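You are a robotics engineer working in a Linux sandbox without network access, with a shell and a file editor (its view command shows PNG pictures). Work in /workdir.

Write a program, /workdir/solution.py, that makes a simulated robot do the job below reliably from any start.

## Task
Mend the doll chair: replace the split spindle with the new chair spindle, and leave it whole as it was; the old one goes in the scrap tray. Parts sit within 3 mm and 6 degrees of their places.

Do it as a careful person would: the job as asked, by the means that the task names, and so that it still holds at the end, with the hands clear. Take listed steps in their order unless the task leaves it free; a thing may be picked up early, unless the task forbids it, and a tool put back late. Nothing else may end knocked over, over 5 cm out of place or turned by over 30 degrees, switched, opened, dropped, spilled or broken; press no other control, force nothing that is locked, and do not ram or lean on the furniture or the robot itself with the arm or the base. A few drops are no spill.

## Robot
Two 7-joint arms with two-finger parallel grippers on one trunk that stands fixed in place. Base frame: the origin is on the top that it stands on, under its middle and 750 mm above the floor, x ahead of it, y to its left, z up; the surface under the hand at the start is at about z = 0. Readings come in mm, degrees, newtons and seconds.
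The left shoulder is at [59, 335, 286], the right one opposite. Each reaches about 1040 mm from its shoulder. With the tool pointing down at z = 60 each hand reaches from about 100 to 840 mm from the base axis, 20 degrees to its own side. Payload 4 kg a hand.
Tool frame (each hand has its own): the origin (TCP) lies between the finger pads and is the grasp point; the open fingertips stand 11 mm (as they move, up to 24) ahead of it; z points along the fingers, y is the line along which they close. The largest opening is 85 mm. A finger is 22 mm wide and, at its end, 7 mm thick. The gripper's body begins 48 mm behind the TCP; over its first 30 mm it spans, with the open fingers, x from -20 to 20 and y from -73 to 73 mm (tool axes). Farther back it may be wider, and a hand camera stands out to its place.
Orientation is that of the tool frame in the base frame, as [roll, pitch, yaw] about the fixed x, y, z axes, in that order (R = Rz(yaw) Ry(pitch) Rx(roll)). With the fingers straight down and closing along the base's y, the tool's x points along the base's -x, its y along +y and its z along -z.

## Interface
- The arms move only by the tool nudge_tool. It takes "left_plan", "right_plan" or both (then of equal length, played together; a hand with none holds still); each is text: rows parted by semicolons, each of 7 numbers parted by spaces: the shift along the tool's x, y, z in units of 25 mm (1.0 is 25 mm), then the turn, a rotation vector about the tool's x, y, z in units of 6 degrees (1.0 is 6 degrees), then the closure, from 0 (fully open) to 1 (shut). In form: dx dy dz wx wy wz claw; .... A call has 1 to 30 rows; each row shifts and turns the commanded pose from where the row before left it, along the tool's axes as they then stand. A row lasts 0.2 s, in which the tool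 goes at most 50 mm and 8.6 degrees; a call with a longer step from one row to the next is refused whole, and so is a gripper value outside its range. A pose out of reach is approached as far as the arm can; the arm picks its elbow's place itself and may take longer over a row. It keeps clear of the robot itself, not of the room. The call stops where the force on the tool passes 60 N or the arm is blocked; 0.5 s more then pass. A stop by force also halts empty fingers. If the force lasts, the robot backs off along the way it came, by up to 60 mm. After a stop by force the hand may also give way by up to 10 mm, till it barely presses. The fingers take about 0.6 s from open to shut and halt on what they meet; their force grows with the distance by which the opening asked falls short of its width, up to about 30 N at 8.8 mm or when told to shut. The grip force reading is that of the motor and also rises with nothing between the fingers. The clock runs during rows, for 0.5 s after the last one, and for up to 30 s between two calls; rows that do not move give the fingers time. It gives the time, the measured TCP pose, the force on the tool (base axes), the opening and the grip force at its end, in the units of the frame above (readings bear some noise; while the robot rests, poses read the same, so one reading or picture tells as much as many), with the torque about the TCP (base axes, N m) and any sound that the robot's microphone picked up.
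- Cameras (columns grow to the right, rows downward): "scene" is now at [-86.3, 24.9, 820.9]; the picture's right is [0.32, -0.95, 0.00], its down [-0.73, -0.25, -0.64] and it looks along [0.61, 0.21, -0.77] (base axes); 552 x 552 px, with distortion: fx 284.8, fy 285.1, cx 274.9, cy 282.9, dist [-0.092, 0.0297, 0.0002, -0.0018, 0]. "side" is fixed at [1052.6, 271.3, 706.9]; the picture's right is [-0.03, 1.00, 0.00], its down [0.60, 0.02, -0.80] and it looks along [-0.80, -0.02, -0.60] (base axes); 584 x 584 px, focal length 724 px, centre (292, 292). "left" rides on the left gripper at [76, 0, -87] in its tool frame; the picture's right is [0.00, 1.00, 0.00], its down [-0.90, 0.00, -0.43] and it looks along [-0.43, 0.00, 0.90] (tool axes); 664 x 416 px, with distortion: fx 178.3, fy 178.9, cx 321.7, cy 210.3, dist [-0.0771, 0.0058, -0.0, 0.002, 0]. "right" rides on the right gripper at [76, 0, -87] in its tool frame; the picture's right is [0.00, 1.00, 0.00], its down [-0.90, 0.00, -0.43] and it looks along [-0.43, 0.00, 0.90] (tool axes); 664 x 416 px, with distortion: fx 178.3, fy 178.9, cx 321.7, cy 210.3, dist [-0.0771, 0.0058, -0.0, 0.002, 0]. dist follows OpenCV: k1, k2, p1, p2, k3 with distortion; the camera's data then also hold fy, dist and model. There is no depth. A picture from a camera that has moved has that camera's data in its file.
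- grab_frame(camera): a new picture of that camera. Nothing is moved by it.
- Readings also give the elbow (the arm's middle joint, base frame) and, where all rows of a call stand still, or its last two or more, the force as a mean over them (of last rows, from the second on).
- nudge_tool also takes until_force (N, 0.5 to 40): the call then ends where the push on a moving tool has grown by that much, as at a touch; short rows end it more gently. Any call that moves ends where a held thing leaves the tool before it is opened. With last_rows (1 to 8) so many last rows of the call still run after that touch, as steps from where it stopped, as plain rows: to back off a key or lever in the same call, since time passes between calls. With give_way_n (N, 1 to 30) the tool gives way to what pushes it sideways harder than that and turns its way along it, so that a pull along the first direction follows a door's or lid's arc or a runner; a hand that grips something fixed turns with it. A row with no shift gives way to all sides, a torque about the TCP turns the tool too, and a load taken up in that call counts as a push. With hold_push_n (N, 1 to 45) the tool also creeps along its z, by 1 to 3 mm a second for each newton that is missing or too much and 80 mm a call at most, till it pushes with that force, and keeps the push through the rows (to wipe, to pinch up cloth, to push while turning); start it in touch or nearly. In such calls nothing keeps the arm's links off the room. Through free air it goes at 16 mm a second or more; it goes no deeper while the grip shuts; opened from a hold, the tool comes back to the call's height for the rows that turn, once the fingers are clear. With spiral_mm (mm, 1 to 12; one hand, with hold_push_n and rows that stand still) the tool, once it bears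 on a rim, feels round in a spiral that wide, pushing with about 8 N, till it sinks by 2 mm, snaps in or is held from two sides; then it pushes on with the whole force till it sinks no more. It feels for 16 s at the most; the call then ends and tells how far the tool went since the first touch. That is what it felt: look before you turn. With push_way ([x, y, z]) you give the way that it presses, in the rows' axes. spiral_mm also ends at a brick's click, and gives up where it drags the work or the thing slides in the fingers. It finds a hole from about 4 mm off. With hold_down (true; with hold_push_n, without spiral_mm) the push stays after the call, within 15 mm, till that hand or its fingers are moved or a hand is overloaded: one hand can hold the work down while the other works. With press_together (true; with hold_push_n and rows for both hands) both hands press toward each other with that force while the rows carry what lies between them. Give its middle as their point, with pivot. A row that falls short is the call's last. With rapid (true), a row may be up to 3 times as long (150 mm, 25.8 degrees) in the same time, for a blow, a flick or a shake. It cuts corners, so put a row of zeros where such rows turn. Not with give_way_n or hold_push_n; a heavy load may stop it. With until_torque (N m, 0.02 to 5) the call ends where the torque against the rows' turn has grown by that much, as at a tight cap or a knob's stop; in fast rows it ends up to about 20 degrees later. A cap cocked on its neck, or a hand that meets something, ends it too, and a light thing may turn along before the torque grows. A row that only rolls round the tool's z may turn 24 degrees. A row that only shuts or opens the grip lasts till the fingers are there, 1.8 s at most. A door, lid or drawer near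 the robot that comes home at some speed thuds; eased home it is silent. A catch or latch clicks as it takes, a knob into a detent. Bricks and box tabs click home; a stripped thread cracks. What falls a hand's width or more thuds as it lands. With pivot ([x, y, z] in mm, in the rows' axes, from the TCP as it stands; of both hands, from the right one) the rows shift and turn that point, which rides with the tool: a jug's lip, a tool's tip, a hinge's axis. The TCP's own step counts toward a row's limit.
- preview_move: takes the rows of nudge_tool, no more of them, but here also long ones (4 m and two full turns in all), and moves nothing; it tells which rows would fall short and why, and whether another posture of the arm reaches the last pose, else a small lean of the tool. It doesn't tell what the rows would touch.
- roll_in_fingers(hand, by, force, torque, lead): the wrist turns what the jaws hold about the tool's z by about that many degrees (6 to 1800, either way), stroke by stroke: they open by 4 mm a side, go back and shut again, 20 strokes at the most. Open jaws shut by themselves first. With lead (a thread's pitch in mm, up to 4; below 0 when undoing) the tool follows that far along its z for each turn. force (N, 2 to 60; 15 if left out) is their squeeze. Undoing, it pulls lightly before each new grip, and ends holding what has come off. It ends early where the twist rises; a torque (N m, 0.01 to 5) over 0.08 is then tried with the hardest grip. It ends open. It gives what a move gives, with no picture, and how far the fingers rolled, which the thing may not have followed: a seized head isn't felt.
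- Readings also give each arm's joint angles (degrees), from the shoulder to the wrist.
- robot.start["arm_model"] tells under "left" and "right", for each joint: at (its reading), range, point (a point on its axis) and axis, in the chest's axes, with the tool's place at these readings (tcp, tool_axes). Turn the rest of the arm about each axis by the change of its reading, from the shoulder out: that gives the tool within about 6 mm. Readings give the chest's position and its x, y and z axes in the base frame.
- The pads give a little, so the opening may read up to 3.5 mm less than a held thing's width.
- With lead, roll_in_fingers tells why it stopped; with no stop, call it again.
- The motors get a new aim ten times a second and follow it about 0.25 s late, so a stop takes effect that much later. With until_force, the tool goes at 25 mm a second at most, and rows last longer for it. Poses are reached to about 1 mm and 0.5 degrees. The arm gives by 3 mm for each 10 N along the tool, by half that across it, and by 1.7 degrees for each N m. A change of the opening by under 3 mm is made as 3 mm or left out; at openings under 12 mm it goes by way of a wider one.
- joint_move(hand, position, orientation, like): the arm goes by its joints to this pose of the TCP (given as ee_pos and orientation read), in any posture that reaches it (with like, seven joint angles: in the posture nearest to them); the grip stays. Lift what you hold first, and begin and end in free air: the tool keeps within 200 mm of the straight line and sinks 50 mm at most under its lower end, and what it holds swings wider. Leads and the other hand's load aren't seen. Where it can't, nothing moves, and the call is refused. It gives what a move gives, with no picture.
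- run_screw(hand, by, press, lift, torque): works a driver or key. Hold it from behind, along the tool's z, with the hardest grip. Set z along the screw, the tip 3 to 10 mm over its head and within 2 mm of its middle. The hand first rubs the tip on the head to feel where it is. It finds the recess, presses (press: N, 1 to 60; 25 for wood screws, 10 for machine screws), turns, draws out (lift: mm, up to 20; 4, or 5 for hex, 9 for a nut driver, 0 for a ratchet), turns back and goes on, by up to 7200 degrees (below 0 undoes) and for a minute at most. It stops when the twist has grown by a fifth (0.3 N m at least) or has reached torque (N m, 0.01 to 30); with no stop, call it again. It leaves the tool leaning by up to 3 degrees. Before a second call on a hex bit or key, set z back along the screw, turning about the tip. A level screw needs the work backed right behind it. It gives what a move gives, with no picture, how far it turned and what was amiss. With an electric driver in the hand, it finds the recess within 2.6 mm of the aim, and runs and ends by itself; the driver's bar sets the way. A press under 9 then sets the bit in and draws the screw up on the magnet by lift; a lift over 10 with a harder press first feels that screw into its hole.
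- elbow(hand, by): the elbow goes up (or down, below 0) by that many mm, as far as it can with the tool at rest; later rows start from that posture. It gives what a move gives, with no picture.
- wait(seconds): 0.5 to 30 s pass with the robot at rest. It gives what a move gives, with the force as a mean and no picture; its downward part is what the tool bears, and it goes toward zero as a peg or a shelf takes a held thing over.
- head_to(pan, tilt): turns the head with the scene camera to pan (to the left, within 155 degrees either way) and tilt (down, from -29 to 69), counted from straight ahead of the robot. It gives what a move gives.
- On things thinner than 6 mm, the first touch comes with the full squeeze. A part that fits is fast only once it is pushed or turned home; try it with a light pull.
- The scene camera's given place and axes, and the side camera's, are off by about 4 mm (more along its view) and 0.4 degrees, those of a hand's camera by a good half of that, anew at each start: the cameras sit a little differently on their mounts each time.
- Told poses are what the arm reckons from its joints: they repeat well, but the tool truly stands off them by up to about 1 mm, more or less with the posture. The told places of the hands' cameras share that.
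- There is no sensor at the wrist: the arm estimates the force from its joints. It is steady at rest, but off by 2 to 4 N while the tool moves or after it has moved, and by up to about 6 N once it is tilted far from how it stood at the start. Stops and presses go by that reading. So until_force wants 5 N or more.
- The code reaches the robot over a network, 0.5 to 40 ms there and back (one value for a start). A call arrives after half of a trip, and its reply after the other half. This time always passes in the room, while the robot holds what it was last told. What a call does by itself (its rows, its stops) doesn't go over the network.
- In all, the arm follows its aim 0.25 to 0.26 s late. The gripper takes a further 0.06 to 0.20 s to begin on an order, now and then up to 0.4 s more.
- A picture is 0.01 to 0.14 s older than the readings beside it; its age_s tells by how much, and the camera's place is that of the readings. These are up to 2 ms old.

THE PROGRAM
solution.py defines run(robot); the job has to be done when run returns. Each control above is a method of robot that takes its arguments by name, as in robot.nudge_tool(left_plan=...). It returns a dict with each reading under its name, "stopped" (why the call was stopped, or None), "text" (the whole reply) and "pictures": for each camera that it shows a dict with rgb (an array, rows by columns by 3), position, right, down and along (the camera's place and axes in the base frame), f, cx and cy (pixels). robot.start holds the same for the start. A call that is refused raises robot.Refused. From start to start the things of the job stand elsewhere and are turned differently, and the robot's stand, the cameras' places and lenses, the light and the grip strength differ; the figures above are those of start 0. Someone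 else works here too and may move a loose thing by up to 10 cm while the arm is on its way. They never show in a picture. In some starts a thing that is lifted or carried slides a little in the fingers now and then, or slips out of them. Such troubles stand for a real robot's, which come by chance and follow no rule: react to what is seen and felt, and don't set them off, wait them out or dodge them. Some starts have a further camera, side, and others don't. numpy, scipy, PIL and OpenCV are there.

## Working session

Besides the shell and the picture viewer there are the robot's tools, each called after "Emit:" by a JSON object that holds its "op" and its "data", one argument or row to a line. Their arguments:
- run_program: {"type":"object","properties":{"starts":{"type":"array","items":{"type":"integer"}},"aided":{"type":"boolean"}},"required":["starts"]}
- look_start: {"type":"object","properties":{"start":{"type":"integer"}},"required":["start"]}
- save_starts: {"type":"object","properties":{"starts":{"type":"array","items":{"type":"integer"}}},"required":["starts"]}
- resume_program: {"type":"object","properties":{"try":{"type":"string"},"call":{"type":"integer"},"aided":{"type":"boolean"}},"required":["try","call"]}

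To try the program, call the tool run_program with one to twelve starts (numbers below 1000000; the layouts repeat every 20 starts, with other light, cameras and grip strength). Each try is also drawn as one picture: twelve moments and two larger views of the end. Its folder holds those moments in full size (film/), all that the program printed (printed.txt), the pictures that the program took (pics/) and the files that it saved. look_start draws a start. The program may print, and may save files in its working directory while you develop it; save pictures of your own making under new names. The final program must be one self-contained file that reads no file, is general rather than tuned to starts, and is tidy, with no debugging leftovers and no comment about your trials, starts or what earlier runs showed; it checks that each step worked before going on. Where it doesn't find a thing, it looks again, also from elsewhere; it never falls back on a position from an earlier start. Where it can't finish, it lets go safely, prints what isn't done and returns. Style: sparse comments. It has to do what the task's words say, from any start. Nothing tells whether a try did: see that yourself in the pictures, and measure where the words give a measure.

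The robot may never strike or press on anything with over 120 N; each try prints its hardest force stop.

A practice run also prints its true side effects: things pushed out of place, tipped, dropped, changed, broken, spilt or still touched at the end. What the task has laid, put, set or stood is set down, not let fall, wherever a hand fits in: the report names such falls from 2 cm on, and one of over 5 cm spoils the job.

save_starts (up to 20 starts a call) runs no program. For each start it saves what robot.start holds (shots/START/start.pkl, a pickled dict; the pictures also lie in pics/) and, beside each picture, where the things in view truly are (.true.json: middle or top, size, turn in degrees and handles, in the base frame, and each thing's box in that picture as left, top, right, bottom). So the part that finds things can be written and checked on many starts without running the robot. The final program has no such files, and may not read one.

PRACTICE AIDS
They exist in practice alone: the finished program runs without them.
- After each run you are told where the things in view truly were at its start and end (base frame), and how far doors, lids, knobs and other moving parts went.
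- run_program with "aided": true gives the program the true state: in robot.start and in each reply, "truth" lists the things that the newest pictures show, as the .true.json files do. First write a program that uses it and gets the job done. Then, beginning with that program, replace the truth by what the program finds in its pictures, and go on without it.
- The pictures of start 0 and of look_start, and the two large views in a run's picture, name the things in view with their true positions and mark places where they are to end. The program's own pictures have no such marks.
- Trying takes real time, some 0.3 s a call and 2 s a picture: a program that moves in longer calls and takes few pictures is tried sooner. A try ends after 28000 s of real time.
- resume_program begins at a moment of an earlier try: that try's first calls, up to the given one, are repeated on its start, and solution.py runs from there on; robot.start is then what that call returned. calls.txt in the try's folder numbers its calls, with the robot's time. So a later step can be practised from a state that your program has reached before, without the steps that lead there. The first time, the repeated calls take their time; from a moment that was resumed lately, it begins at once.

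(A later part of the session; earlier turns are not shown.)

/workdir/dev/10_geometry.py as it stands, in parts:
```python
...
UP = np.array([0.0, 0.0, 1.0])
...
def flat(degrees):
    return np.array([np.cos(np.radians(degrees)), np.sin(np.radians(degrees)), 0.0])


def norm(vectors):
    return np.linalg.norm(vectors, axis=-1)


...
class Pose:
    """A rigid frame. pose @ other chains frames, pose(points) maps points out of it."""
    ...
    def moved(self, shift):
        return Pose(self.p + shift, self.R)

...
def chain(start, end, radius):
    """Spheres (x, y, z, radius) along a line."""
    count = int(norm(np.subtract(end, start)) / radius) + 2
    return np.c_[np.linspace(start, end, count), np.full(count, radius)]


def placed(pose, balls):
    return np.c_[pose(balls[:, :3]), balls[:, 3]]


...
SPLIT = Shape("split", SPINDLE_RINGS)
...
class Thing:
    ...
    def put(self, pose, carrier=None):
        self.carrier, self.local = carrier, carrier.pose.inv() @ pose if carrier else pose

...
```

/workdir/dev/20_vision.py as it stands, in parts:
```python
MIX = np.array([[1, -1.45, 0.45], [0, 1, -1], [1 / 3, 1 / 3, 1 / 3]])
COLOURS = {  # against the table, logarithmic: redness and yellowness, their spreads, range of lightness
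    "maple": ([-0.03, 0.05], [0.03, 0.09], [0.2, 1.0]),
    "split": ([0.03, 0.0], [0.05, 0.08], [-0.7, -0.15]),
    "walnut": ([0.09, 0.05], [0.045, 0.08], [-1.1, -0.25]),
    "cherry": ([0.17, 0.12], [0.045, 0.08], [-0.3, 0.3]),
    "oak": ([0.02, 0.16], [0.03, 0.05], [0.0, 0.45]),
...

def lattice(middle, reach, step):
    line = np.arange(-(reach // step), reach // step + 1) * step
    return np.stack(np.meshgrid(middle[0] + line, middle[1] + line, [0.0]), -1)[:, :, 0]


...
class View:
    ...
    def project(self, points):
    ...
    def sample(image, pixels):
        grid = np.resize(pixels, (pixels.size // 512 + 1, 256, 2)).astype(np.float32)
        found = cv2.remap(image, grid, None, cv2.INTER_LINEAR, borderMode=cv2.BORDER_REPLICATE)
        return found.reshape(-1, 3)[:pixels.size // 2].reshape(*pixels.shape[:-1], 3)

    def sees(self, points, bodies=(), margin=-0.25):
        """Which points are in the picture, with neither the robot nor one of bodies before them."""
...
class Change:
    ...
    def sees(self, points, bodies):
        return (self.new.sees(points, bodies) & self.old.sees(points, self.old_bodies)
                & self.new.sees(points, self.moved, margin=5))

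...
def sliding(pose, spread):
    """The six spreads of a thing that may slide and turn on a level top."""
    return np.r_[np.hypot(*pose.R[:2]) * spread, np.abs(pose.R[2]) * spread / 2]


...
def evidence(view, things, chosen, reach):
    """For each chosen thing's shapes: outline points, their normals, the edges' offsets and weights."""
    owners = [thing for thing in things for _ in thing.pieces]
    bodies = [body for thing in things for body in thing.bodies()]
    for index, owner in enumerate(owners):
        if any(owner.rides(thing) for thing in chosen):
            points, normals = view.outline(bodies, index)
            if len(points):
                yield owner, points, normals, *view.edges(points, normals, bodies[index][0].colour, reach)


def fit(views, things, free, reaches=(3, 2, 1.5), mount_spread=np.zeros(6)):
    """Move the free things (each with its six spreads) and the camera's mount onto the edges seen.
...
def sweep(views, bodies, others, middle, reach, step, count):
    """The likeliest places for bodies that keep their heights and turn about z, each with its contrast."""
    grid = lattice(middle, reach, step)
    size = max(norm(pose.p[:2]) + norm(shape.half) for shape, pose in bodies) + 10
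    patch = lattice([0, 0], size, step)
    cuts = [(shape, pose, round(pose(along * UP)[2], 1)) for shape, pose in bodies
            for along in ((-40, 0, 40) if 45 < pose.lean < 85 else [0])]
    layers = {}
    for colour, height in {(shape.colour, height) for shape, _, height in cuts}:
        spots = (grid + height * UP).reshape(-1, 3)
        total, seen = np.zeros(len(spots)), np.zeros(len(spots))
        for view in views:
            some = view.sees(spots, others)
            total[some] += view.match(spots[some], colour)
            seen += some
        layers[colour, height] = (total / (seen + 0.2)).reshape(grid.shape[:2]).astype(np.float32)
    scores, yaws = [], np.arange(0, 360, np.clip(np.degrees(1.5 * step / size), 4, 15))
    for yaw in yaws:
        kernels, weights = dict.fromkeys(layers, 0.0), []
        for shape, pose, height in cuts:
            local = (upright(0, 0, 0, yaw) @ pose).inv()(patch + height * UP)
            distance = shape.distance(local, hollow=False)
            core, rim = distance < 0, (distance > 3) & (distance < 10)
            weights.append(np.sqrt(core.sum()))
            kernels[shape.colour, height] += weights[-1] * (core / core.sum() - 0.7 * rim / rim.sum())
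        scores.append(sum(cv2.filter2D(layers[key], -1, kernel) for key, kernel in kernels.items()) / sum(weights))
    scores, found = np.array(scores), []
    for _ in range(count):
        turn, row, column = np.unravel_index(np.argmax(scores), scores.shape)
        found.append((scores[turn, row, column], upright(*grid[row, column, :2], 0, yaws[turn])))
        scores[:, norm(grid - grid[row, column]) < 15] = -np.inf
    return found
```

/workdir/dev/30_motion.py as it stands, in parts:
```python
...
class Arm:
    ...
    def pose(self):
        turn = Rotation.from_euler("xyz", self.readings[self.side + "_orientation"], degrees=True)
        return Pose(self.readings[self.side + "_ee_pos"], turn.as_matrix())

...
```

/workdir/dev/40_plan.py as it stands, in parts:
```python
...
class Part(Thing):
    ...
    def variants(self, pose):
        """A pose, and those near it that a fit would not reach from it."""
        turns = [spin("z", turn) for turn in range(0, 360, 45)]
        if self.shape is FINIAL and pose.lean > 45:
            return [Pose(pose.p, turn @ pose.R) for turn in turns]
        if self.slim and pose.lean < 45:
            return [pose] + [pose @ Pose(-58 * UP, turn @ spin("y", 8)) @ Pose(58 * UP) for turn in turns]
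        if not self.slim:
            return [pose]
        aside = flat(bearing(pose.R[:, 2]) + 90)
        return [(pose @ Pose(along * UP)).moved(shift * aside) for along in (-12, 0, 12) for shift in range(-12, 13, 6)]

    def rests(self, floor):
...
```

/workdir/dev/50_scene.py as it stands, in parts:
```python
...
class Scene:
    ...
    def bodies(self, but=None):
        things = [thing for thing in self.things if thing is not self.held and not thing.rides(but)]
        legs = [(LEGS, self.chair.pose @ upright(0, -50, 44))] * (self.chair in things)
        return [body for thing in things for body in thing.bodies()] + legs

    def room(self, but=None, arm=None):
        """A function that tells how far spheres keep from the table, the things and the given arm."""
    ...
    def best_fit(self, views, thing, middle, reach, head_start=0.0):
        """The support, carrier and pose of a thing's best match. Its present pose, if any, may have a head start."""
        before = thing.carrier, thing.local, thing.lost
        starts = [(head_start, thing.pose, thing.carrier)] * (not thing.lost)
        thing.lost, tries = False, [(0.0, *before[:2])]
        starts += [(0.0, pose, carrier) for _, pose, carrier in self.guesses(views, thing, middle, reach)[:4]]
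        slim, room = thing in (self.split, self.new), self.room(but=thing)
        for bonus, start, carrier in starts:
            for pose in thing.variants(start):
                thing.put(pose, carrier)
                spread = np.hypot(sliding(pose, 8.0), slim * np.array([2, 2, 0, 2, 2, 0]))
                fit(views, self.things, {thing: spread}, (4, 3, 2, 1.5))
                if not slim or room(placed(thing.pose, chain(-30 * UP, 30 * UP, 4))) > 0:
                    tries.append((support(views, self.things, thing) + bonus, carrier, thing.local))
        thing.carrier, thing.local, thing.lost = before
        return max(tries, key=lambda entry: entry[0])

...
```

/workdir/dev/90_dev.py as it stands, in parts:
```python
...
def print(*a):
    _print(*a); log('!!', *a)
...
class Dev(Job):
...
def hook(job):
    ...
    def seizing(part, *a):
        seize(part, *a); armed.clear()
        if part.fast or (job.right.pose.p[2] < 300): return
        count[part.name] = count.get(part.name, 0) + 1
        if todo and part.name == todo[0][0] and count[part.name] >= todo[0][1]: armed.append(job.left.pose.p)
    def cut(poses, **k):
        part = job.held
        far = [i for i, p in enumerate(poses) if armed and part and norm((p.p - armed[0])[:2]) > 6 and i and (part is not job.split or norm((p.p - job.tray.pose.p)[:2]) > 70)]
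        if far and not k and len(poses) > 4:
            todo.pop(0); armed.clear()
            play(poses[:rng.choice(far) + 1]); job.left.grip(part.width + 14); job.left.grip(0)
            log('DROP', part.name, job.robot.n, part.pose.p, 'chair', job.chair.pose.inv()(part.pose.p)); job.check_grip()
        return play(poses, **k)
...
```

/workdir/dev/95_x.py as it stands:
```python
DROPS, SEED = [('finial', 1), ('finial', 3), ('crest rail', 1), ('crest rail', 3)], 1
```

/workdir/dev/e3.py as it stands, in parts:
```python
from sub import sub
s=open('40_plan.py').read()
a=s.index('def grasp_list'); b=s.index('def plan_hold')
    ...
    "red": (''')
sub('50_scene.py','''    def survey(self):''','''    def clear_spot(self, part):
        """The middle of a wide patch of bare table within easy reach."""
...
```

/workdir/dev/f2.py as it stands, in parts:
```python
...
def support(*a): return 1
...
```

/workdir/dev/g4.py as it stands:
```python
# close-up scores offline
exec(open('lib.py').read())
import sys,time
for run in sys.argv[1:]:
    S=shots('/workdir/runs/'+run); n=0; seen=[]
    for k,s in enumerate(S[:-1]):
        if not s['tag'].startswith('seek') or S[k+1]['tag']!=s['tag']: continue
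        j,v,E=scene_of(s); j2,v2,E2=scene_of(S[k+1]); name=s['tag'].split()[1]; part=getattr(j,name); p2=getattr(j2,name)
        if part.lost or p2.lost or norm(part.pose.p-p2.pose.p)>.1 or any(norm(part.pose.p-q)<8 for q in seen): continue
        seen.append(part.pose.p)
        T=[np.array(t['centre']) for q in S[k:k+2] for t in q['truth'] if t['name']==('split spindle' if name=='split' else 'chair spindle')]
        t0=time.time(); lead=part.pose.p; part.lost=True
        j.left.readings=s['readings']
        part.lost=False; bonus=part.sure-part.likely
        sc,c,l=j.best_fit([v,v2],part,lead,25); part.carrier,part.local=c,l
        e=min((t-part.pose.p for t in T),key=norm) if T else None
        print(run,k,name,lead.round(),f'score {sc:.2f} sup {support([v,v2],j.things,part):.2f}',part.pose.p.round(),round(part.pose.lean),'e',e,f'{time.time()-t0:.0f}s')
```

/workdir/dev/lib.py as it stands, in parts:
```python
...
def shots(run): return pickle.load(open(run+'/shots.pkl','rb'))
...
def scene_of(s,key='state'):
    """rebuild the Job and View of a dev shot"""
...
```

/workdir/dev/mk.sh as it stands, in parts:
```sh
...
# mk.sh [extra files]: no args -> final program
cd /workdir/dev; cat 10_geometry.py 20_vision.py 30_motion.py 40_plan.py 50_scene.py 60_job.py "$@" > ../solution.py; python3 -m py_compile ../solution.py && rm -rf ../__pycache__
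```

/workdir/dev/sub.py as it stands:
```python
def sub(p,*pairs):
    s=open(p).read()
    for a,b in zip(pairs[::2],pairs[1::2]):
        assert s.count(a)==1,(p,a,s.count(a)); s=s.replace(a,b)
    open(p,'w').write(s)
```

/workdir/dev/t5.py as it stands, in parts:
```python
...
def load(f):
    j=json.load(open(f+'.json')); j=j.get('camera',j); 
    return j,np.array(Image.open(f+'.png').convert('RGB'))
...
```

View /workdir/pics/d2.png

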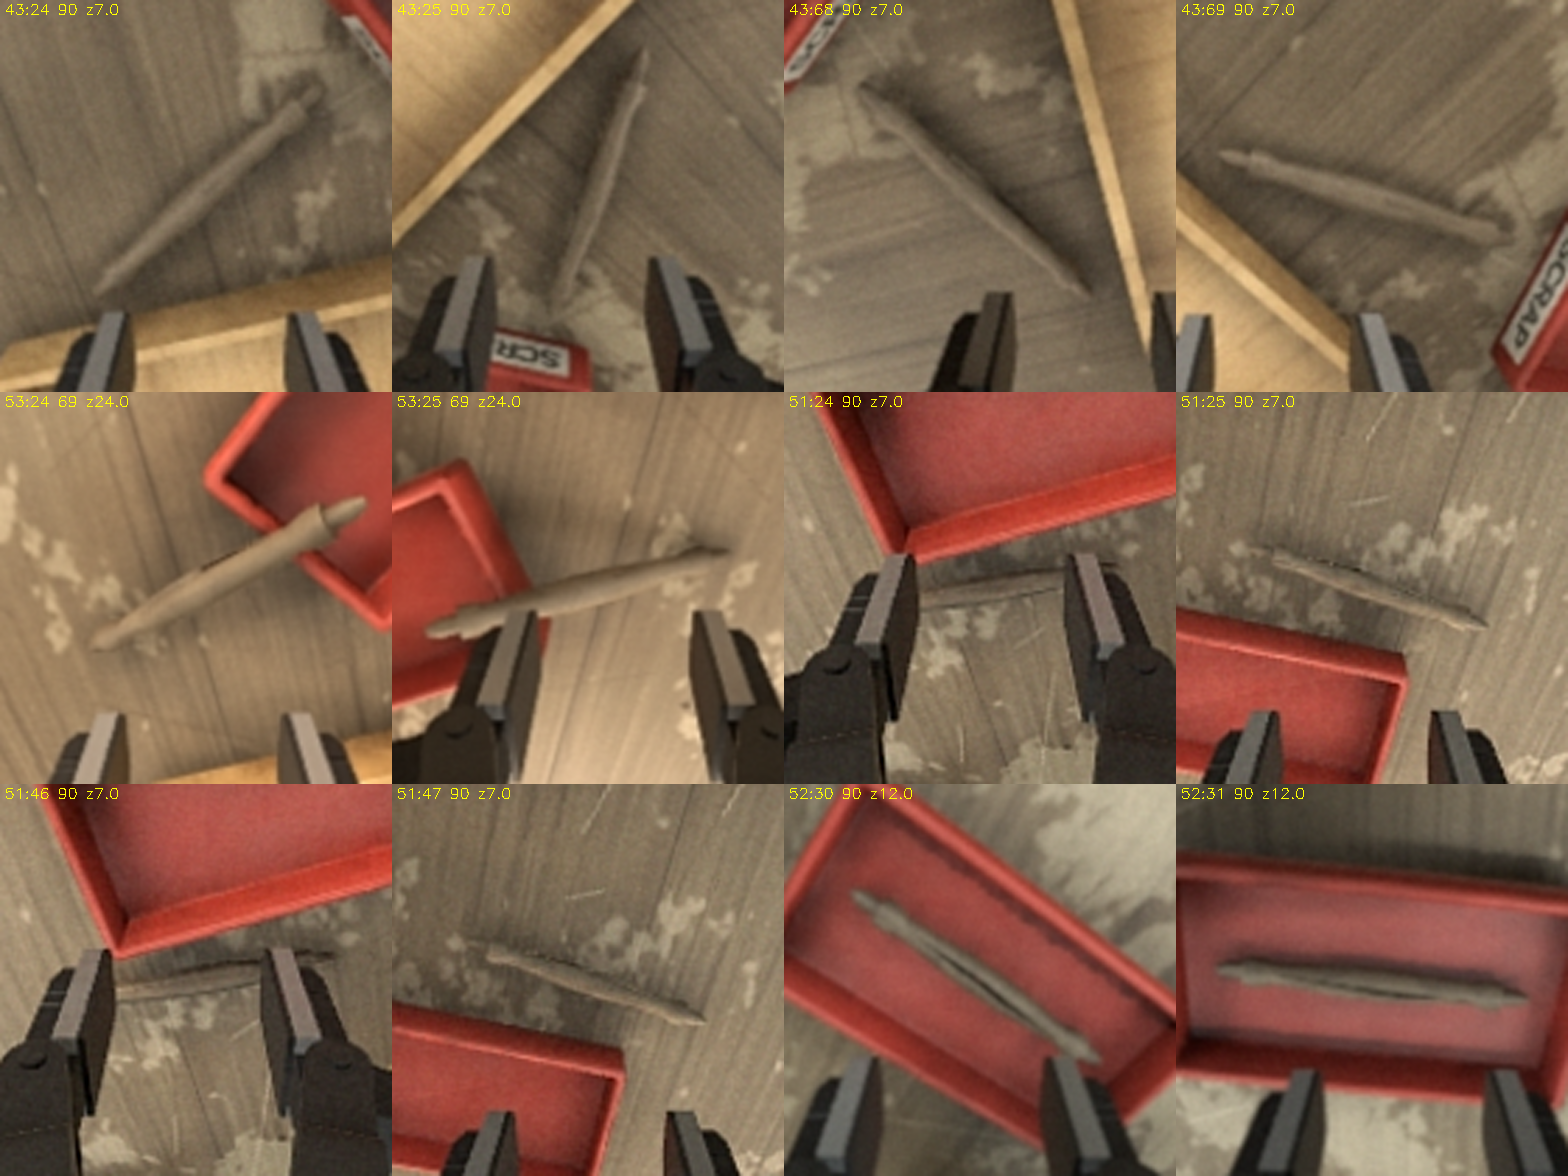

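```bash
cd /workdir/dev; cat > g10.py <<'EOF'
exec(open('lib.py').read())
import sys
for a in sys.argv[1:]:
    run,ks=a.split(':'); S=shots('/workdir/runs/'+run)
    for k in map(int,ks.split(',')):
        j,v,E=scene_of(S[k]); T=[t for t in S[k]['truth'] if t['name']=='split spindle']
        if not T: continue
        t=T[0]; c=np.array(t['centre'],float); out=[]
        best=None
        for yaw in range(0,180,2):
            d=flat(yaw); n=flat(yaw+90); P=c+np.arange(-45,46,2)[:,None]*d
            f=lambda o:((v.sample(v.tone,v.project(P+o*n))-v.table)@MIX.T)[v.sees(P+o*n)]
            s=np.median(f(0)[:,2])-max(np.median(f(9)[:,2]),np.median(f(-9)[:,2]))
            if best is None or s>best[0]: best=(s,yaw,[np.median(f(o),0) for o in (0,9,-9,25,-25)])
        print(run[-2:],k,t.get('yaw'),best[1],*best[2])
EOF
python3 g10.py 028_start43:24,25,68,69 028_start53:24,25 026_start51:24,25,46,47 026_start52:30,31 026_start43:24,25 026_start48:24,25 2>&1 | grep -v -i "warn\|return\|ret =" ; python3 - <<'EOF'
import pickle
S=pickle.load(open('/workdir/runs/028_start53/shots.pkl','rb')); print([t for t in S[24]['truth'] if t['name']=='split spindle'])
EOF
```

```text
43 24 -107.0 160 [ 0.01 -0.01 -0.16] [ 0.01 -0.01 -0.56] [ 0.01  0.01 -0.47] [ 0.02  0.02 -0.38] [ 0.01  0.02 -0.22]
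43 25 -107.0 164 [ 0.01  0.03 -0.33] [ 0.01  0.03 -0.68] [ 0.01  0.03 -0.41] [ 0.02  0.04 -0.42] [ 0.01  0.04 -0.26]
43 68 -107.0 66 [ 0.01 -0.   -0.14] [ 0.01 -0.01 -0.2 ] [ 0.01  0.   -0.19] [ 0.01 -0.   -0.09] [ 0.01  0.01 -0.18]
43 69 -107.0 160 [ 0.01 -0.   -0.09] [ 0.01 -0.   -0.47] [ 0.01  0.01 -0.41] [ 0.01  0.   -0.3 ] [ 0.01  0.02 -0.17]
53 24 -161.0 154 [ 0.01  0.02 -0.12] [ 0.01  0.01 -0.4 ] [ 0.02  0.02 -0.4 ] [ 0.02  0.02 -0.23] [ 0.03  0.02 -0.33]
53 25 -161.0 38 [ 0.01 -0.   -0.1 ] [ 0.02 -0.01 -0.15] [ 0.02  0.   -0.26] [ 0.01 -0.   -0.05] [ 0.02  0.   -0.44]
51 24 41.0 176 [-0.01 -0.04 -0.2 ] [-0.01 -0.04 -0.23] [ 0.01 -0.04 -0.26] [ 0.   -0.03 -0.18] [ 0.67 -0.04 -0.37]
51 25 41.0 130 [ 0.01 -0.02 -0.07] [-0.   -0.04 -0.26] [ 0.01 -0.03 -0.29] [-0.   -0.03 -0.01] [ 0.   -0.03 -0.25]
51 46 41.0 176 [-0.01 -0.04 -0.17] [ 0.   -0.04 -0.27] [ 0.01 -0.04 -0.28] [ 0.   -0.03 -0.16] [ 0.52 -0.02 -0.36]
51 47 41.0 128 [ 0.01 -0.02 -0.13] [-0.01 -0.03 -0.32] [ 0.   -0.03 -0.38] [-0.   -0.03 -0.04] [ 0.01 -0.03 -0.29]
52 30 84.0 176 [ 0.03 -0.01 -0.2 ] [ 0.54 -0.05 -0.45] [ 0.56 -0.06 -0.35] [ 0.62 -0.06 -0.32] [ 0.62 -0.06 -0.36]
52 31 84.0 36 [ 0.46 -0.1  -0.08] [ 0.49 -0.09 -0.11] [ 0.46 -0.1  -0.11] [ 0.49 -0.08 -0.19] [ 0.47 -0.09 -0.29]
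43 24 -107.0 162 [ 0.02 -0.02 -0.38] [ 0.45 -0.07 -0.49] [ 0.45 -0.09 -0.9 ] [ 0.57 -0.07 -0.32] [ 0.49 -0.09 -0.8 ]
43 25 -107.0 160 [ 0.03 -0.01 -0.19] [ 0.54 -0.04 -0.66] [ 0.52 -0.03 -0.66] [ 0.55 -0.06 -0.19] [ 0.61 -0.06 -0.72]
48 24 -92.0 26 [ 0.46 -0.1  -0.25] [ 0.46 -0.1  -0.31] [ 0.48 -0.08 -0.29] [ 0.47 -0.1  -0.33] [ 0.55 -0.08 -0.32]
48 25 -92.0 178 [ 0.03 -0.03 -0.14] [ 0.6  -0.05 -0.55] [ 0.62 -0.06 -0.51] [ 0.64 -0.06 -0.39] [ 0.67 -0.05 -0.52]
[{'name': 'split spindle', 'centre': [330.0, 218.0, 24.0], 'size': [14.0, 14.0, 126.0], 'yaw': -161.0, 'tilt': 69, 'foot_top_z': [-7.0, 55.0]}]
```

```bash
cd /workdir/dev; cat > g11.py <<'EOF'
# close-up scores of the lying split with another colour: g11.py lo hi
exec(open('lib.py').read())
import sys,time
COLOURS['split']=([0.015,-0.005],[0.04,0.07],[float(sys.argv[1]),float(sys.argv[2])])
for a in '028_start43:24,26,28,33,68,72,74,76 028_start53:24,26,28 026_start43:24 026_start52:24,30 026_start51:24,29,31,46,48,50 026_start48:24'.split():
    run,ks=a.split(':'); S=shots('/workdir/runs/'+run)
    for k in map(int,ks.split(',')):
        s=S[k]; j,v,E=scene_of(s); j2,v2,E2=scene_of(S[k+1]); part=j.split
        T=[np.array(t['centre']) for q in S[k:k+2] for t in q['truth'] if t['name']=='split spindle']
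        lead=part.pose.p; part.lost=False
        sc,c,l=j.best_fit([v,v2],part,lead,25); part.carrier,part.local=c,l
        e=min((t-part.pose.p for t in T),key=norm)
        print(run[-6:],k,f'lead off {norm(T[0]-lead):3.0f} z{lead[2]:3.0f}  {sc:.2f} lean {part.pose.lean:.0f} e {norm(e):3.0f}',flush=True)
EOF
export OMP_NUM_THREADS=1; (python3 g11.py -0.15 0.15 > o0.txt 2>&1 &  python3 g11.py -0.05 0.25 > o1.txt 2>&1; wait); paste o0.txt <(cut -c28- o1.txt)
```

```text
tart43 24 lead off  14 z  7  0.17 lean 90 e   1	  0.14 lean 90 e   1
tart43 26 lead off 308 z110  0.09 lean 90 e 317	  0.09 lean 90 e 317
tart43 28 lead off 271 z131  0.13 lean 66 e 269	  0.12 lean 66 e 269
tart43 33 lead off  42 z  7  0.15 lean 90 e  26	  0.16 lean 90 e  26
tart43 68 lead off  40 z  7  0.08 lean 89 e  24	  0.07 lean 89 e  24
tart43 72 lead off  20 z  7  0.18 lean 89 e   1	  0.11 lean 89 e   1
tart43 74 lead off 106 z  7  0.08 lean 90 e 104	  0.05 lean 90 e 119
tart43 76 lead off 311 z131  0.10 lean 66 e 324	  0.10 lean 66 e 324
tart53 24 lead off  28 z  7  0.14 lean 65 e  13	  0.05 lean 90 e  31
tart53 26 lead off 314 z131  0.15 lean 66 e 324	  0.13 lean 66 e 324
tart53 28 lead off  33 z 33  0.22 lean 68 e   1	  0.02 lean 66 e  35
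tart43 24 lead off   2 z 12  0.20 lean 90 e   1	  0.17 lean 90 e   1
tart52 24 lead off 294 z  7  0.07 lean 90 e 301	  0.06 lean 90 e 301
tart52 30 lead off  11 z 12  0.19 lean 90 e   1	  0.17 lean 90 e   1
tart51 24 lead off   9 z  7  0.21 lean 89 e   3	  0.20 lean 89 e   3
tart51 29 lead off  22 z  7  0.16 lean 90 e  12	  0.13 lean 90 e  32
tart51 31 lead off  44 z  7  0.15 lean 90 e  44	  0.15 lean 90 e  44
tart51 46 lead off   6 z  7  0.26 lean 89 e   2	  0.17 lean 90 e   4
tart51 48 lead off  29 z  7  0.15 lean 90 e  39	  0.15 lean 90 e  38
tart51 50 lead off  36 z  7  0.17 lean 90 e  29	  0.16 lean 90 e  29
tart48 24 lead off   3 z 12  0.22 lean 90 e   1	  0.16 lean 90 e   1
```

```bash
cd /workdir/dev; python3 - <<'EOF'
from sub import sub
sub('50_scene.py','''        for bonus, start, carrier in starts:
            for pose in thing.variants(start):
                thing.put(pose, carrier)
                spread = np.hypot(sliding(pose, 8.0), slim * np.array([2, 2, 0, 2, 2, 0]))
                fit(views, self.things, {thing: spread}, (4, 3, 2, 1.5))
                if not slim or room(placed(thing.pose, chain(-30 * UP, 30 * UP, 4))) > 0:
                    tries.append((support(views, self.things, thing) + bonus, carrier, thing.local))
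        thing.carrier, thing.local, thing.lost = before
''','''
        def refine(bonus, carrier, poses):
            for pose in poses:
                thing.put(pose, carrier)
                spread = np.hypot(sliding(pose, 8.0), slim * np.array([2, 2, 0, 2, 2, 0]))
                fit(views, self.things, {thing: spread}, (4, 3, 2, 1.5))
                if not slim or room(placed(thing.pose, chain(-30 * UP, 30 * UP, 4))) > 0:
                    tries.append((support(views, self.things, thing) + bonus, carrier, thing.local))

        for bonus, start, carrier in starts:
            refine(bonus, carrier, thing.variants(start))
        _, thing.carrier, thing.local = max(tries, key=lambda entry: entry[0])
        if slim and thing.pose.lean > 45:
            refine(0.0, thing.carrier, [thing.pose @ Pose(along * UP) for along in range(-42, 43, 4)])
        thing.carrier, thing.local, thing.lost = before
''')
sub('40_plan.py','''        return [(pose @ Pose(along * UP)).moved(shift * aside) for along in (-12, 0, 12) for shift in range(-12, 13, 6)]
''','''        return [pose.moved(shift * aside) for shift in range(-12, 13, 4)]
''')
EOF
export OMP_NUM_THREADS=1; (python3 g11.py -0.15 0.15 > o0.txt 2>&1 &  python3 g11.py -0.25 0.15 > o1.txt 2>&1; wait); paste o0.txt <(cut -c28- o1.txt)
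```

```text
tart43 24 lead off  14 z  7  0.18 lean 90 e   1	  0.19 lean 90 e   1
tart43 26 lead off 308 z110  0.10 lean 90 e 275	  0.10 lean 90 e 276
tart43 28 lead off 271 z131  0.13 lean 65 e 269	  0.14 lean 66 e 269
tart43 33 lead off  42 z  7  0.17 lean 89 e   2	  0.16 lean 90 e   3
tart43 68 lead off  40 z  7  0.08 lean 89 e  23	  0.12 lean 89 e  45
tart43 72 lead off  20 z  7  0.12 lean 67 e  23	  0.22 lean 90 e   1
tart43 74 lead off 106 z  7  0.07 lean 90 e 106	  0.10 lean 89 e  91
tart43 76 lead off 311 z131  0.10 lean 67 e 338	  0.11 lean 66 e 310
tart53 24 lead off  28 z  7  0.14 lean 65 e  13	  0.07 lean 89 e  31
tart53 26 lead off 314 z131  0.15 lean 67 e 324	  0.16 lean 67 e 324
tart53 28 lead off  33 z 33  0.23 lean 68 e   1	  0.22 lean 68 e   1
tart43 24 lead off   2 z 12  0.20 lean 90 e   1	  0.23 lean 90 e   1
tart52 24 lead off 294 z  7  0.06 lean 90 e 280	  0.07 lean 90 e 293
tart52 30 lead off  11 z 12  0.06 lean 89 e  12	  0.21 lean 90 e   1
tart51 24 lead off   9 z  7  0.21 lean 90 e   3	  0.23 lean 90 e   2
tart51 29 lead off  22 z  7  0.18 lean 90 e  13	  0.20 lean 89 e  13
tart51 31 lead off  44 z  7  0.17 lean 90 e  59	  0.18 lean 90 e  59
tart51 46 lead off   6 z  7  0.26 lean 89 e   2	  0.25 lean 89 e   2
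tart51 48 lead off  29 z  7  0.19 lean 90 e  11	  0.22 lean 90 e   1
tart51 50 lead off  36 z  7  0.21 lean 90 e  11	  0.23 lean 89 e   2
tart48 24 lead off   3 z 12  0.22 lean 90 e   1	  0.26 lean 90 e   1
```

```bash
cd /workdir/dev; python3 - <<'EOF'
from sub import sub
sub('20_vision.py','''    "walnut": (''','''    "split, lying": ([0.015, -0.005], [0.04, 0.07], [-0.25, 0.15]),
    "walnut": (''','''def lattice(''','''def colour_of(shape, pose):
    return "split, lying" if shape is SPLIT and pose.lean > 45 else shape.colour


def lattice(''','bodies[index][0].colour, reach)','colour_of(*bodies[index]), reach)',
'''    cuts = [(shape, pose, round(pose(along * UP)[2], 1)) for shape, pose in bodies
''','''    cuts = [(shape, pose, colour_of(shape, pose), round(pose(along * UP)[2], 1)) for shape, pose in bodies
''','in {(shape.colour, height) for shape, _, height in cuts}:','in {cut[2:] for cut in cuts}:',
'for shape, pose, height in cuts:','for shape, pose, colour, height in cuts:','kernels[shape.colour, height] +=','kernels[colour, height] +=')
sub('50_scene.py','''                    tries.append((support(views, self.things, thing) + bonus, carrier, thing.local))
''','''                    doubt = 0.06 * (slim and carrier is self.chair and pose.lean > 45)  # the seat has like edges
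                    tries.append((support(views, self.things, thing) + bonus - doubt, carrier, thing.local))
''')
EOF
echo "DROPS, SEED = [('split spindle', 1), ('new spindle', 1)], 0" > 95_x.py; export OMP_NUM_THREADS=1; python3 g5.py 029_start54; python3 g4.py 028_start48 028_start53 | cut -c1-150; python3 f2.py 0 10; ./mk.sh 90_dev.py 95_x.py
```

```text
scrap tray True 8.261873662006925e-13 2.273472785949707
spindle holder True 2.4116620165382783e-13 9.616718053817749
oil bottle True 0.1833343318512557 11.21272897720337
028_start48 26 new [624. 483.  71.] score 0.03 sup 0.03 [626. 492.  70.] 8 e [-115.48 -118.8    46.74] 7s
028_start48 28 new [460. 406. 154.] score 0.20 sup 0.26 [456. 434. 109.] 90 e [19.48 -2.26 44.95] 9s
028_start48 32 new [525. 400. 110.] score 0.34 sup 0.40 [511. 373. 117.] 79 e [ 0.46 -0.03  0.47] 9s
028_start48 34 new [472. 395. 131.] score 0.04 sup 0.10 [496. 370. 120.] 66 e [14.72  3.06 -3.03] 10s
028_start48 39 new [520. 350. 131.] score 0.39 sup 0.45 [511. 373. 115.] 79 e [0.33 0.15 1.84] 10s
028_start53 24 split [312. 206.   7.] score 0.07 sup 0.07 [305. 215.   5.] 89 e [24.64  3.31 18.72] 6s
028_start53 26 split [622. 257. 131.] score 0.10 sup 0.16 [633. 266. 128.] 67 e [-303.09  -48.23 -104.2 ] 10s
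028_start53 28 split [359. 207.  33.] score 0.22 sup 0.22 [330. 218.  23.] 68 e [0.12 0.41 1.09] 7s
0 rows 812 slack 8.8 tolls [11. 12. 13.]  [554. 246.   0.] 54
10 rows 808 slack 1.1 tolls [11. 12. 13.]  [528. 442.   0.] 72
```

Emit:
{"op": "run_program", "data": {
  "starts": [43,48,51,53],
  "aided": true
}}

```text
start 43: the program crashed; ended at 677 s after 338 calls; force stops 0; side effects: none; picture: runs/031_start43/film.png
truly, at the start (base frame, mm): doll chair middle [538.0, 334.0, 122.0], turned 4.0 degrees; chair spindle middle [505.0, 382.0, 154.0], turned 4.0 degrees; chair spindle middle [385.0, 520.0, 71.0], turned 60.0 degrees; chair spindle middle [564.0, 385.0, 154.0], turned 4.0 degrees; crest rail middle [535.0, 384.0, 218.0], turned 4.0 degrees; walnut finial middle [475.0, 380.0, 243.0], turned 4.0 degrees; walnut finial middle [594.0, 387.0, 243.0], turned 4.0 degrees; split spindle middle [535.0, 384.0, 154.0], turned 4.0 degrees; chair scrap top [452.0, 119.0, 5.0], turned -106.0 degrees; oil bottle middle [407.0, -25.0, 45.0], turned 45.0 degrees; wax brush middle [353.0, -80.0, 20.0], turned 45.0 degrees
truly, at the end (base frame, mm): doll chair middle [538.0, 334.0, 122.0], turned 4.0 degrees; chair spindle middle [505.0, 382.0, 154.0], turned 4.0 degrees; chair spindle middle [301.0, 325.0, 7.0], turned -3.0 degrees; chair spindle middle [564.0, 386.0, 154.0], turned 4.0 degrees; crest rail middle [541.0, 282.0, 116.0], turned 4.0 degrees; walnut finial middle [494.0, 311.0, 115.0], turned -86.0 degrees; walnut finial middle [584.0, 316.0, 115.0], turned 24.0 degrees; split spindle middle [457.0, 115.0, 12.0], turned 75.0 degrees; chair scrap top [452.0, 119.0, 5.0], turned -106.0 degrees; scrap tray middle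 [452.0, 119.0, 15.0], turned -106.0 degrees; oak gift tray middle [213.0, 53.0, 15.0], turned 45.0 degrees; spindle holder middle [384.0, 520.0, 10.0], turned 60.0 degrees; oil bottle middle [407.0, -25.0, 45.0], turned 45.0 degrees; wax brush middle [353.0, -80.0, 20.0], turned 45.0 degrees; beeswax tin middle [293.0, -140.0, 15.0], turned 45.0 degrees
Trouble: the split spindle slipped out of the fingers
Trouble: the new spindle slipped out of the fingers
Traceback (most recent call last):
  File "solution.py", line 1651, in run
    hook(job); job.mend(); job.withdraw(); job.report()
               ~~~~~~~~^^
  File "solution.py", line 1529, in mend
    self.step(*move)
    ~~~~~~~~~^^^^^^^
  File "solution.py", line 1645, in step
    super().step(part, site)
    ~~~~~~~~~~~~^^^^^^^^^^^^
  File "solution.py", line 1497, in step
    self.put(part, part.stopover)
    ~~~~~~~~^^^^^^^^^^^^^^^^^^^^^
  File "solution.py", line 1387, in put
    if part in self.measure(site.carrier, part):
               ~~~~~~~~~~~~^^^^^^^^^^^^^^^^^^^^
  File "solution.py", line 1621, in measure
    try: return super().measure(*things, **kw)
                ~~~~~~~~~~~~~~~^^^^^^^^^^^^^^^
  File "solution.py", line 992, in measure
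    views, missing, things = [self.look()], [], list(filter(None, things))
                              ~~~~~~~~~^^
  File "solution.py", line 1603, in look
    self.shots.append(dict(tag=self.tag, pic=self.robot.pic, truth=self.robot.truth, state=self.state(), mount=(self.mount.p, self.mount.R), table=v.table, n=self.robot.n,
                                                                                           ~~~~~~~~~~^^
  File "solution.py", line 1600, in state
    t.sites.index(t.site) if getattr(t, 'site', None) else None) for t in every]
    ~~~~~~~~~~~~~^^^^^^^^
ValueError: tuple.index(x): x not in tuple

start 48: the program ran to its end; ended at 416 s after 282 calls; force stops 0; side effects: none; picture: runs/031_start48/film.png
truly, at the start (base frame, mm): doll chair middle [501.0, 381.0, 122.0], turned 58.0 degrees; chair spindle middle [443.0, 382.0, 154.0], turned 58.0 degrees; chair spindle middle [623.0, 484.0, 71.0], turned 18.0 degrees; chair spindle middle [474.0, 433.0, 154.0], turned 58.0 degrees; crest rail middle [459.0, 408.0, 218.0], turned 58.0 degrees; walnut finial middle [427.0, 357.0, 243.0], turned 58.0 degrees; walnut finial middle [490.0, 459.0, 243.0], turned 58.0 degrees; split spindle middle [459.0, 408.0, 154.0], turned 58.0 degrees; chair scrap top [572.0, 130.0, 5.0], turned 89.0 degrees; oil bottle middle [478.0, -25.0, 45.0], turned 45.0 degrees; wax brush middle [424.0, -80.0, 20.0], turned 45.0 degrees; oak gift tray middle [284.0, 53.0, 15.0], turned 45.0 degrees; beeswax tin middle [363.0, -140.0, 15.0], turned 45.0 degrees
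truly, at the end (base frame, mm): doll chair middle [503.0, 381.0, 122.0], turned 58.0 degrees; chair spindle middle [445.0, 382.0, 154.0], turned 58.0 degrees; chair spindle middle [460.0, 407.0, 154.0], turned 73.0 degrees; chair spindle middle [477.0, 432.0, 154.0], turned 58.0 degrees; crest rail middle [460.0, 407.0, 218.0], turned 58.0 degrees; walnut finial middle [429.0, 356.0, 243.0], turned -30.0 degrees; walnut finial middle [492.0, 458.0, 243.0], turned 58.0 degrees; split spindle middle [571.0, 129.0, 12.0], turned -92.0 degrees; chair scrap top [572.0, 130.0, 5.0], turned 89.0 degrees; spindle holder middle [623.0, 484.0, 10.0], turned 18.0 degrees; beeswax tin middle [363.0, -140.0, 15.0], turned 45.0 degrees; wax brush middle [424.0, -80.0, 20.0], turned 45.0 degrees; oil bottle middle [478.0, -25.0, 45.0], turned 45.0 degrees

start 51: the program ran to its end; ended at 477 s after 306 calls; force stops 0; side effects: none; picture: runs/031_start51/film.png
truly, at the start (base frame, mm): doll chair middle [601.0, 236.0, 122.0], turned -7.0 degrees; chair spindle middle [578.0, 290.0, 154.0], turned -7.0 degrees; chair spindle middle [664.0, 427.0, 71.0], turned 37.0 degrees; chair spindle middle [637.0, 282.0, 154.0], turned -7.0 degrees; crest rail middle [607.0, 286.0, 218.0], turned -7.0 degrees; walnut finial middle [548.0, 294.0, 243.0], turned -7.0 degrees; walnut finial middle [667.0, 278.0, 243.0], turned -7.0 degrees; split spindle middle [607.0, 286.0, 154.0], turned -7.0 degrees; chair scrap top [355.0, 398.0, 5.0], turned 47.0 degrees; oil bottle middle [478.0, -25.0, 45.0], turned 45.0 degrees; oak gift tray middle [284.0, 53.0, 15.0], turned 45.0 degrees
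truly, at the end (base frame, mm): doll chair middle [603.0, 236.0, 122.0], turned -8.0 degrees; chair spindle middle [580.0, 289.0, 154.0], turned -8.0 degrees; chair spindle middle [609.0, 285.0, 154.0], turned 96.0 degrees; chair spindle middle [639.0, 281.0, 154.0], turned -8.0 degrees; crest rail middle [610.0, 285.0, 218.0], turned -8.0 degrees; walnut finial middle [550.0, 294.0, 243.0], turned -98.0 degrees; walnut finial middle [669.0, 277.0, 243.0], turned -8.0 degrees; split spindle middle [355.0, 398.0, 12.0], turned -133.0 degrees; chair scrap top [355.0, 398.0, 5.0], turned 47.0 degrees; beeswax tin middle [363.0, -140.0, 15.0], turned 45.0 degrees; spindle holder middle [664.0, 427.0, 10.0], turned 37.0 degrees; wax brush middle [424.0, -80.0, 20.0], turned 45.0 degrees; oil bottle middle [478.0, -25.0, 45.0], turned 45.0 degrees

start 53: the program ran to its end; ended at 844 s after 314 calls; force stops 0; side effects: chair split was dropped, not set down; picture: runs/031_start53/film.png
truly, at the start (base frame, mm): doll chair middle [612.0, 284.0, 122.0], turned 54.0 degrees; chair spindle middle [554.0, 290.0, 154.0], turned 54.0 degrees; chair spindle middle [468.0, 449.0, 71.0], turned 54.0 degrees; chair spindle middle [589.0, 338.0, 154.0], turned 54.0 degrees; crest rail middle [572.0, 314.0, 218.0], turned 54.0 degrees; walnut finial middle [536.0, 266.0, 243.0], turned 54.0 degrees; walnut finial middle [607.0, 362.0, 243.0], turned 54.0 degrees; split spindle middle [572.0, 314.0, 154.0], turned 54.0 degrees; chair scrap top [437.0, 181.0, 5.0], turned 81.0 degrees; oil bottle middle [443.0, -61.0, 45.0], turned 45.0 degrees; wax brush middle [388.0, -115.0, 20.0], turned 45.0 degrees; oak gift tray middle [248.0, 18.0, 15.0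], turned 45.0 degrees
truly, at the end (base frame, mm): doll chair middle [612.0, 284.0, 122.0], turned 54.0 degrees; chair spindle middle [554.0, 290.0, 154.0], turned 54.0 degrees; chair spindle middle [468.0, 449.0, 71.0], turned 54.0 degrees; chair spindle middle [590.0, 338.0, 154.0], turned 54.0 degrees; crest rail middle [655.0, 253.0, 116.0], turned 54.0 degrees; walnut finial middle [604.0, 235.0, 115.0], turned -14.0 degrees; walnut finial middle [657.0, 308.0, 115.0], turned 54.0 degrees; split spindle middle [323.0, 225.0, 22.0], turned 67.0 degrees; chair scrap top [437.0, 181.0, 5.0], turned 81.0 degrees; scrap tray middle [437.0, 181.0, 15.0], turned 81.0 degrees; oil bottle middle [443.0, -61.0, 45.0], turned 45.0 degrees; wax brush middle [388.0, -115.0, 20.0], turned 45.0 degrees; beeswax tin middle [328.0, -175.0, 15.0], turned 45.0 degrees
Trouble: the split spindle slipped out of the fingers
Trouble: the split spindle was not found
Trouble: the split spindle was not found
Trouble: the split spindle was not found
Trouble: the split spindle was not found
Not done: the finial is not in its place.
Not done: the finial is not in its place.
Not done: the crest rail is not in its place.
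Not done: the split spindle is not in its place.
Not done: the new spindle is not in its place.
```

```bash
cd /workdir/dev; python3 - <<'EOF'
from sub import sub
sub('90_dev.py',"t.sites.index(t.site) if getattr(t, 'site', None) else None)","t.sites.index(t.site) if getattr(t, 'site', None) in getattr(t, 'sites', ()) else None)",
"if todo and part.name == todo[0][0] and count[part.name] >= todo[0][1]: armed.append(job.left.pose.p)","if due := [d for d in todo if d[0] == part.name and count[part.name] >= d[1]]: armed.extend([job.left.pose.p, due[0]])",
"todo.pop(0); armed.clear()","todo.remove(armed[1]); armed.clear()")
EOF
grep -A28 DROP /workdir/runs/031_start53/log.txt | cut -c1-210; grep -A22 DROP /workdir/runs/031_start43/log.txt | cut -c1-210
```

```text
DROP split spindle 153 [262.4 251.4 294.9] chair [-234.9  214.5  294.9]
!! Trouble: the split spindle slipped out of the fingers
step 153 245.4 split spindle  -> (0, 0, 20) w 0.0 [22 17  1 92  0 99  0]
  seek split spindle shot 22
  leads 2 0.26[312. 234.   7.] 0.25[297. 231.   7.] 0.23[310. 216.   7.] 0.22[327. 236.   7.] true [([323.0, 225.0, 22.0], 72, array([-221.,  150.,   22.]))]
  ? detect split spindle 2 0.07 [281.3 227.5   6.4] 90 e [41.7 -2.5 15.6]
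  ? detect split spindle 2 0.00 [604.3 304.6 110. ] 90 e [-281.3  -79.6  -88. ]
  ? detect split spindle 2 0.02 [580.3 256.  131.5] 66 e [-257.3  -31.  -109.5]
  leads 5 0.27[312. 234.   7.] 0.25[297. 234.   7.] 0.25[327. 236.   7.] 0.22[312. 219.   7.] true [([323.0, 225.0, 22.0], 72, array([-221.,  150.,   22.]))]
!! Trouble: the split spindle was not found
step 192 360.1 split spindle  -> (0, 0, 20) w 39.5 [-20  38 -40  57  24  92  99]
  seek split spindle shot 33
  leads 2 0.25[307. 234.   7.] 0.24[292. 231.   7.] 0.22[312. 214.   7.] 0.22[567. 337. 110.] true [([323.0, 225.0, 22.0], 72, array([-221.,  150.,   22.]))]
  ? detect split spindle 2 0.08 [305.5 227.2   7. ] 90 e [17.5 -2.2 15. ]
  ? detect split spindle 2 0.11 [556.8 339.  105.3] 88 e [-233.8 -114.   -83.3]
  ? detect split spindle 2 0.09 [118.4 116.2   7.4] 89 e [204.6 108.8  14.6]
  leads 5 0.27[310. 234.   7.] 0.26[295. 231.   7.] 0.25[325. 236.   7.] 0.24[312. 216.   7.] true [([323.0, 225.0, 22.0], 72, array([-221.,  150.,   22.]))]
!! Trouble: the split spindle was not found
step 232 514.4 split spindle  -> (0, 0, 20) w 40.0 [-28  48 -70  57  45  99  87]
  seek split spindle shot 44
  leads 2 0.24[295. 231.   7.] 0.24[310. 234.   7.] 0.22[290. 206.   7.] 0.22[310. 214.   7.] true [([323.0, 225.0, 22.0], 72, array([-221.,  150.,   22.]))]
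  ? detect split spindle 2 0.08 [281.2 227.4   6.7] 89 e [41.8 -2.4 15.3]
  ? detect split spindle 2 0.02 [614.2 267.8 125.4] 66 e [-291.2  -42.8 -103.4]
  leads 5 0.25[312. 234.   7.] 0.25[295. 231.   7.] 0.23[315. 209.   7.] 0.22[292. 201.   7.] true [([323.0, 225.0, 22.0], 72, array([-221.,  150.,   22.]))]
  ? detect split spindle 2 0.12 [308.8 220.1  21.9] 66 e [14.2  4.9  0.1]
!! Trouble: the split spindle was not found
step 269 674.5 split spindle  -> (0, 0, 20) w 39.5 [-105  -38  -97  127  -47   58    6]
  seek split spindle shot 55
  leads 2 0.24[297. 231.   7.] 0.23[312. 234.   7.] 0.22[290. 216.   7.] 0.21[290. 201.   7.] true [([323.0, 225.0, 22.0], 72, array([-221.,  150.,   22.]))]
DROP split spindle 162 [321.2 178.8 207.2] chair [-225.7 -190.8  207.2]
!! Trouble: the split spindle slipped out of the fingers
step 162 252.6 split spindle  -> (0, 0, 20) w 0.0 [25 32  2 86 -5 91 -6]
  seek split spindle shot 22
  leads 2 0.25[517. 302. 110.] 0.21[555. 307. 131.] 0.21[306. 149.   7.] 0.21[306. 181.   7.] true [([324.0, 164.0, 19.0], 75, array([-224., -206.,   19.]))]
  ? detect split spindle 2 0.10 [520.8 298.  110.1] 89 e [-196.8 -134.   -91.1]
  ? detect split spindle 2 0.13 [312.7 116.9   7.8] 89 e [11.3 47.1 11.2]
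  ? detect split spindle 2 0.03 [567.1 297.7 131.6] 66 e [-243.1 -133.7 -112.6]
  leads 5 0.28[319. 179.   7.] 0.27[334. 176.   7.] 0.25[557. 307. 131.] 0.24[522. 304. 131.] true [([324.0, 164.0, 19.0], 75, array([-224., -206.,   19.]))]
  ? detect split spindle 2 0.16 [315.5 169.7  22.5] 66 e [ 8.5 -5.7 -3.5]
  seek finial shot 35
  ? detect finial 2 0.79 [493.4 309.7 114.5] 0 e [0.6 1.3 0.5]
  seek finial shot 37
  ? detect finial 2 0.76 [584.1 315.3 114.5] 0 e [-0.1  0.7  0.5]
  seek crest rail shot 39
  ? detect crest rail 2 0.95 [540.3 281.1 116. ] 0 e [0.7 0.9 0. ]
step 226 446.8 split spindle  -> (0, 0, 20) w 39.9 [ -8  30 -21  86  11  66 134]
  ? detect: grasp split spindle at [-232. -200.   23.] no 0 lean 11 open 36 to [ 0  0 20] free 20.4 1s
    41 split s0.14 d0.9/1.4 e[ 9.  -6.4 -3.6]
    42 split* s0.13 d0.2/0.2 e[ 8.2 -3.  -3. ]
step 243 468.8 split spindle held -> (0, 0, 20) w 11.9 [ 35  29  12 110 -10  52  -1]
    43 scrap s0.61 d0.6/0.0 e[1.3 0.3 0. ] split* s0.20 d0.4/0.1 e[ 7.  -3.  -5.5]
      # 252 482.3 nudge stopped in row 24 (left hand): touch
--
DROP new spindle 272 [480.5 432.7 265.3] chair [-50.1  52.2 265.3]
!! Trouble: the new spindle slipped out of the fingers
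step 272 515.2 new spindle  -> (0, 0, 154) w 0.0 [-12  17   2  84  -1  80  58]
  seek new spindle shot 47
  ? detect new spindle 2 0.21 [540.6 403.8 127.4] 65 e [ 23.4 -17.8  26.6]
  leads 2 0.63[548. 458.   7.] 0.55[533. 453.   7.] 0.53[563. 463.   7.] 0.48[518. 448.   7.] true [([548.0, 456.0, 7.0], 90, array([19., 71.,  7.]))]
  ? detect new spindle 2 0.62 [547.9 455.6   6.7] 90 e [0.1 0.4 0.3]
  seek finial shot 53
  ? detect finial 2 0.75 [493.6 309.9 114.5] 0 e [0.4 1.1 0.5]
  seek finial shot 55
  ? detect finial 2 0.69 [584.  315.  114.5] 0 e [-0.   1.   0.5]
  seek crest rail shot 57
  ? detect crest rail 2 0.89 [540.2 281.1 116. ] 0 e [0.8 0.9 0. ]
step 310 629.0 new spindle  -> (0, 0, 154) w 39.5 [14 28 12 87 -6 66  0]
  ? detect: grasp new spindle at [19. 71.  7.] no 18 lean 25 open 38 to [300. 325.   7.] free 16.0 0s
    59 new s s0.67 d0.7/0.1 e[0.9 0.3 0.3]
    60 new s* s0.27 d0.4/0.6 e[ 0.5 -0.1  0.2]
step 326 653.1 new spindle held -> (0, 0, 154) w 12.2 [-15  70   2  33  -3 102  -1]
    61 new s* s0.32 d0.6/0.3 e[0.2 0.7 0. ]
      # 334 673.7 nudge stopped in row 25 (left hand): touch
Traceback (most recent call last):
  File "solution.py", line 1651, in run
    hook(job); job.mend(); job.withdraw(); job.report()
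```

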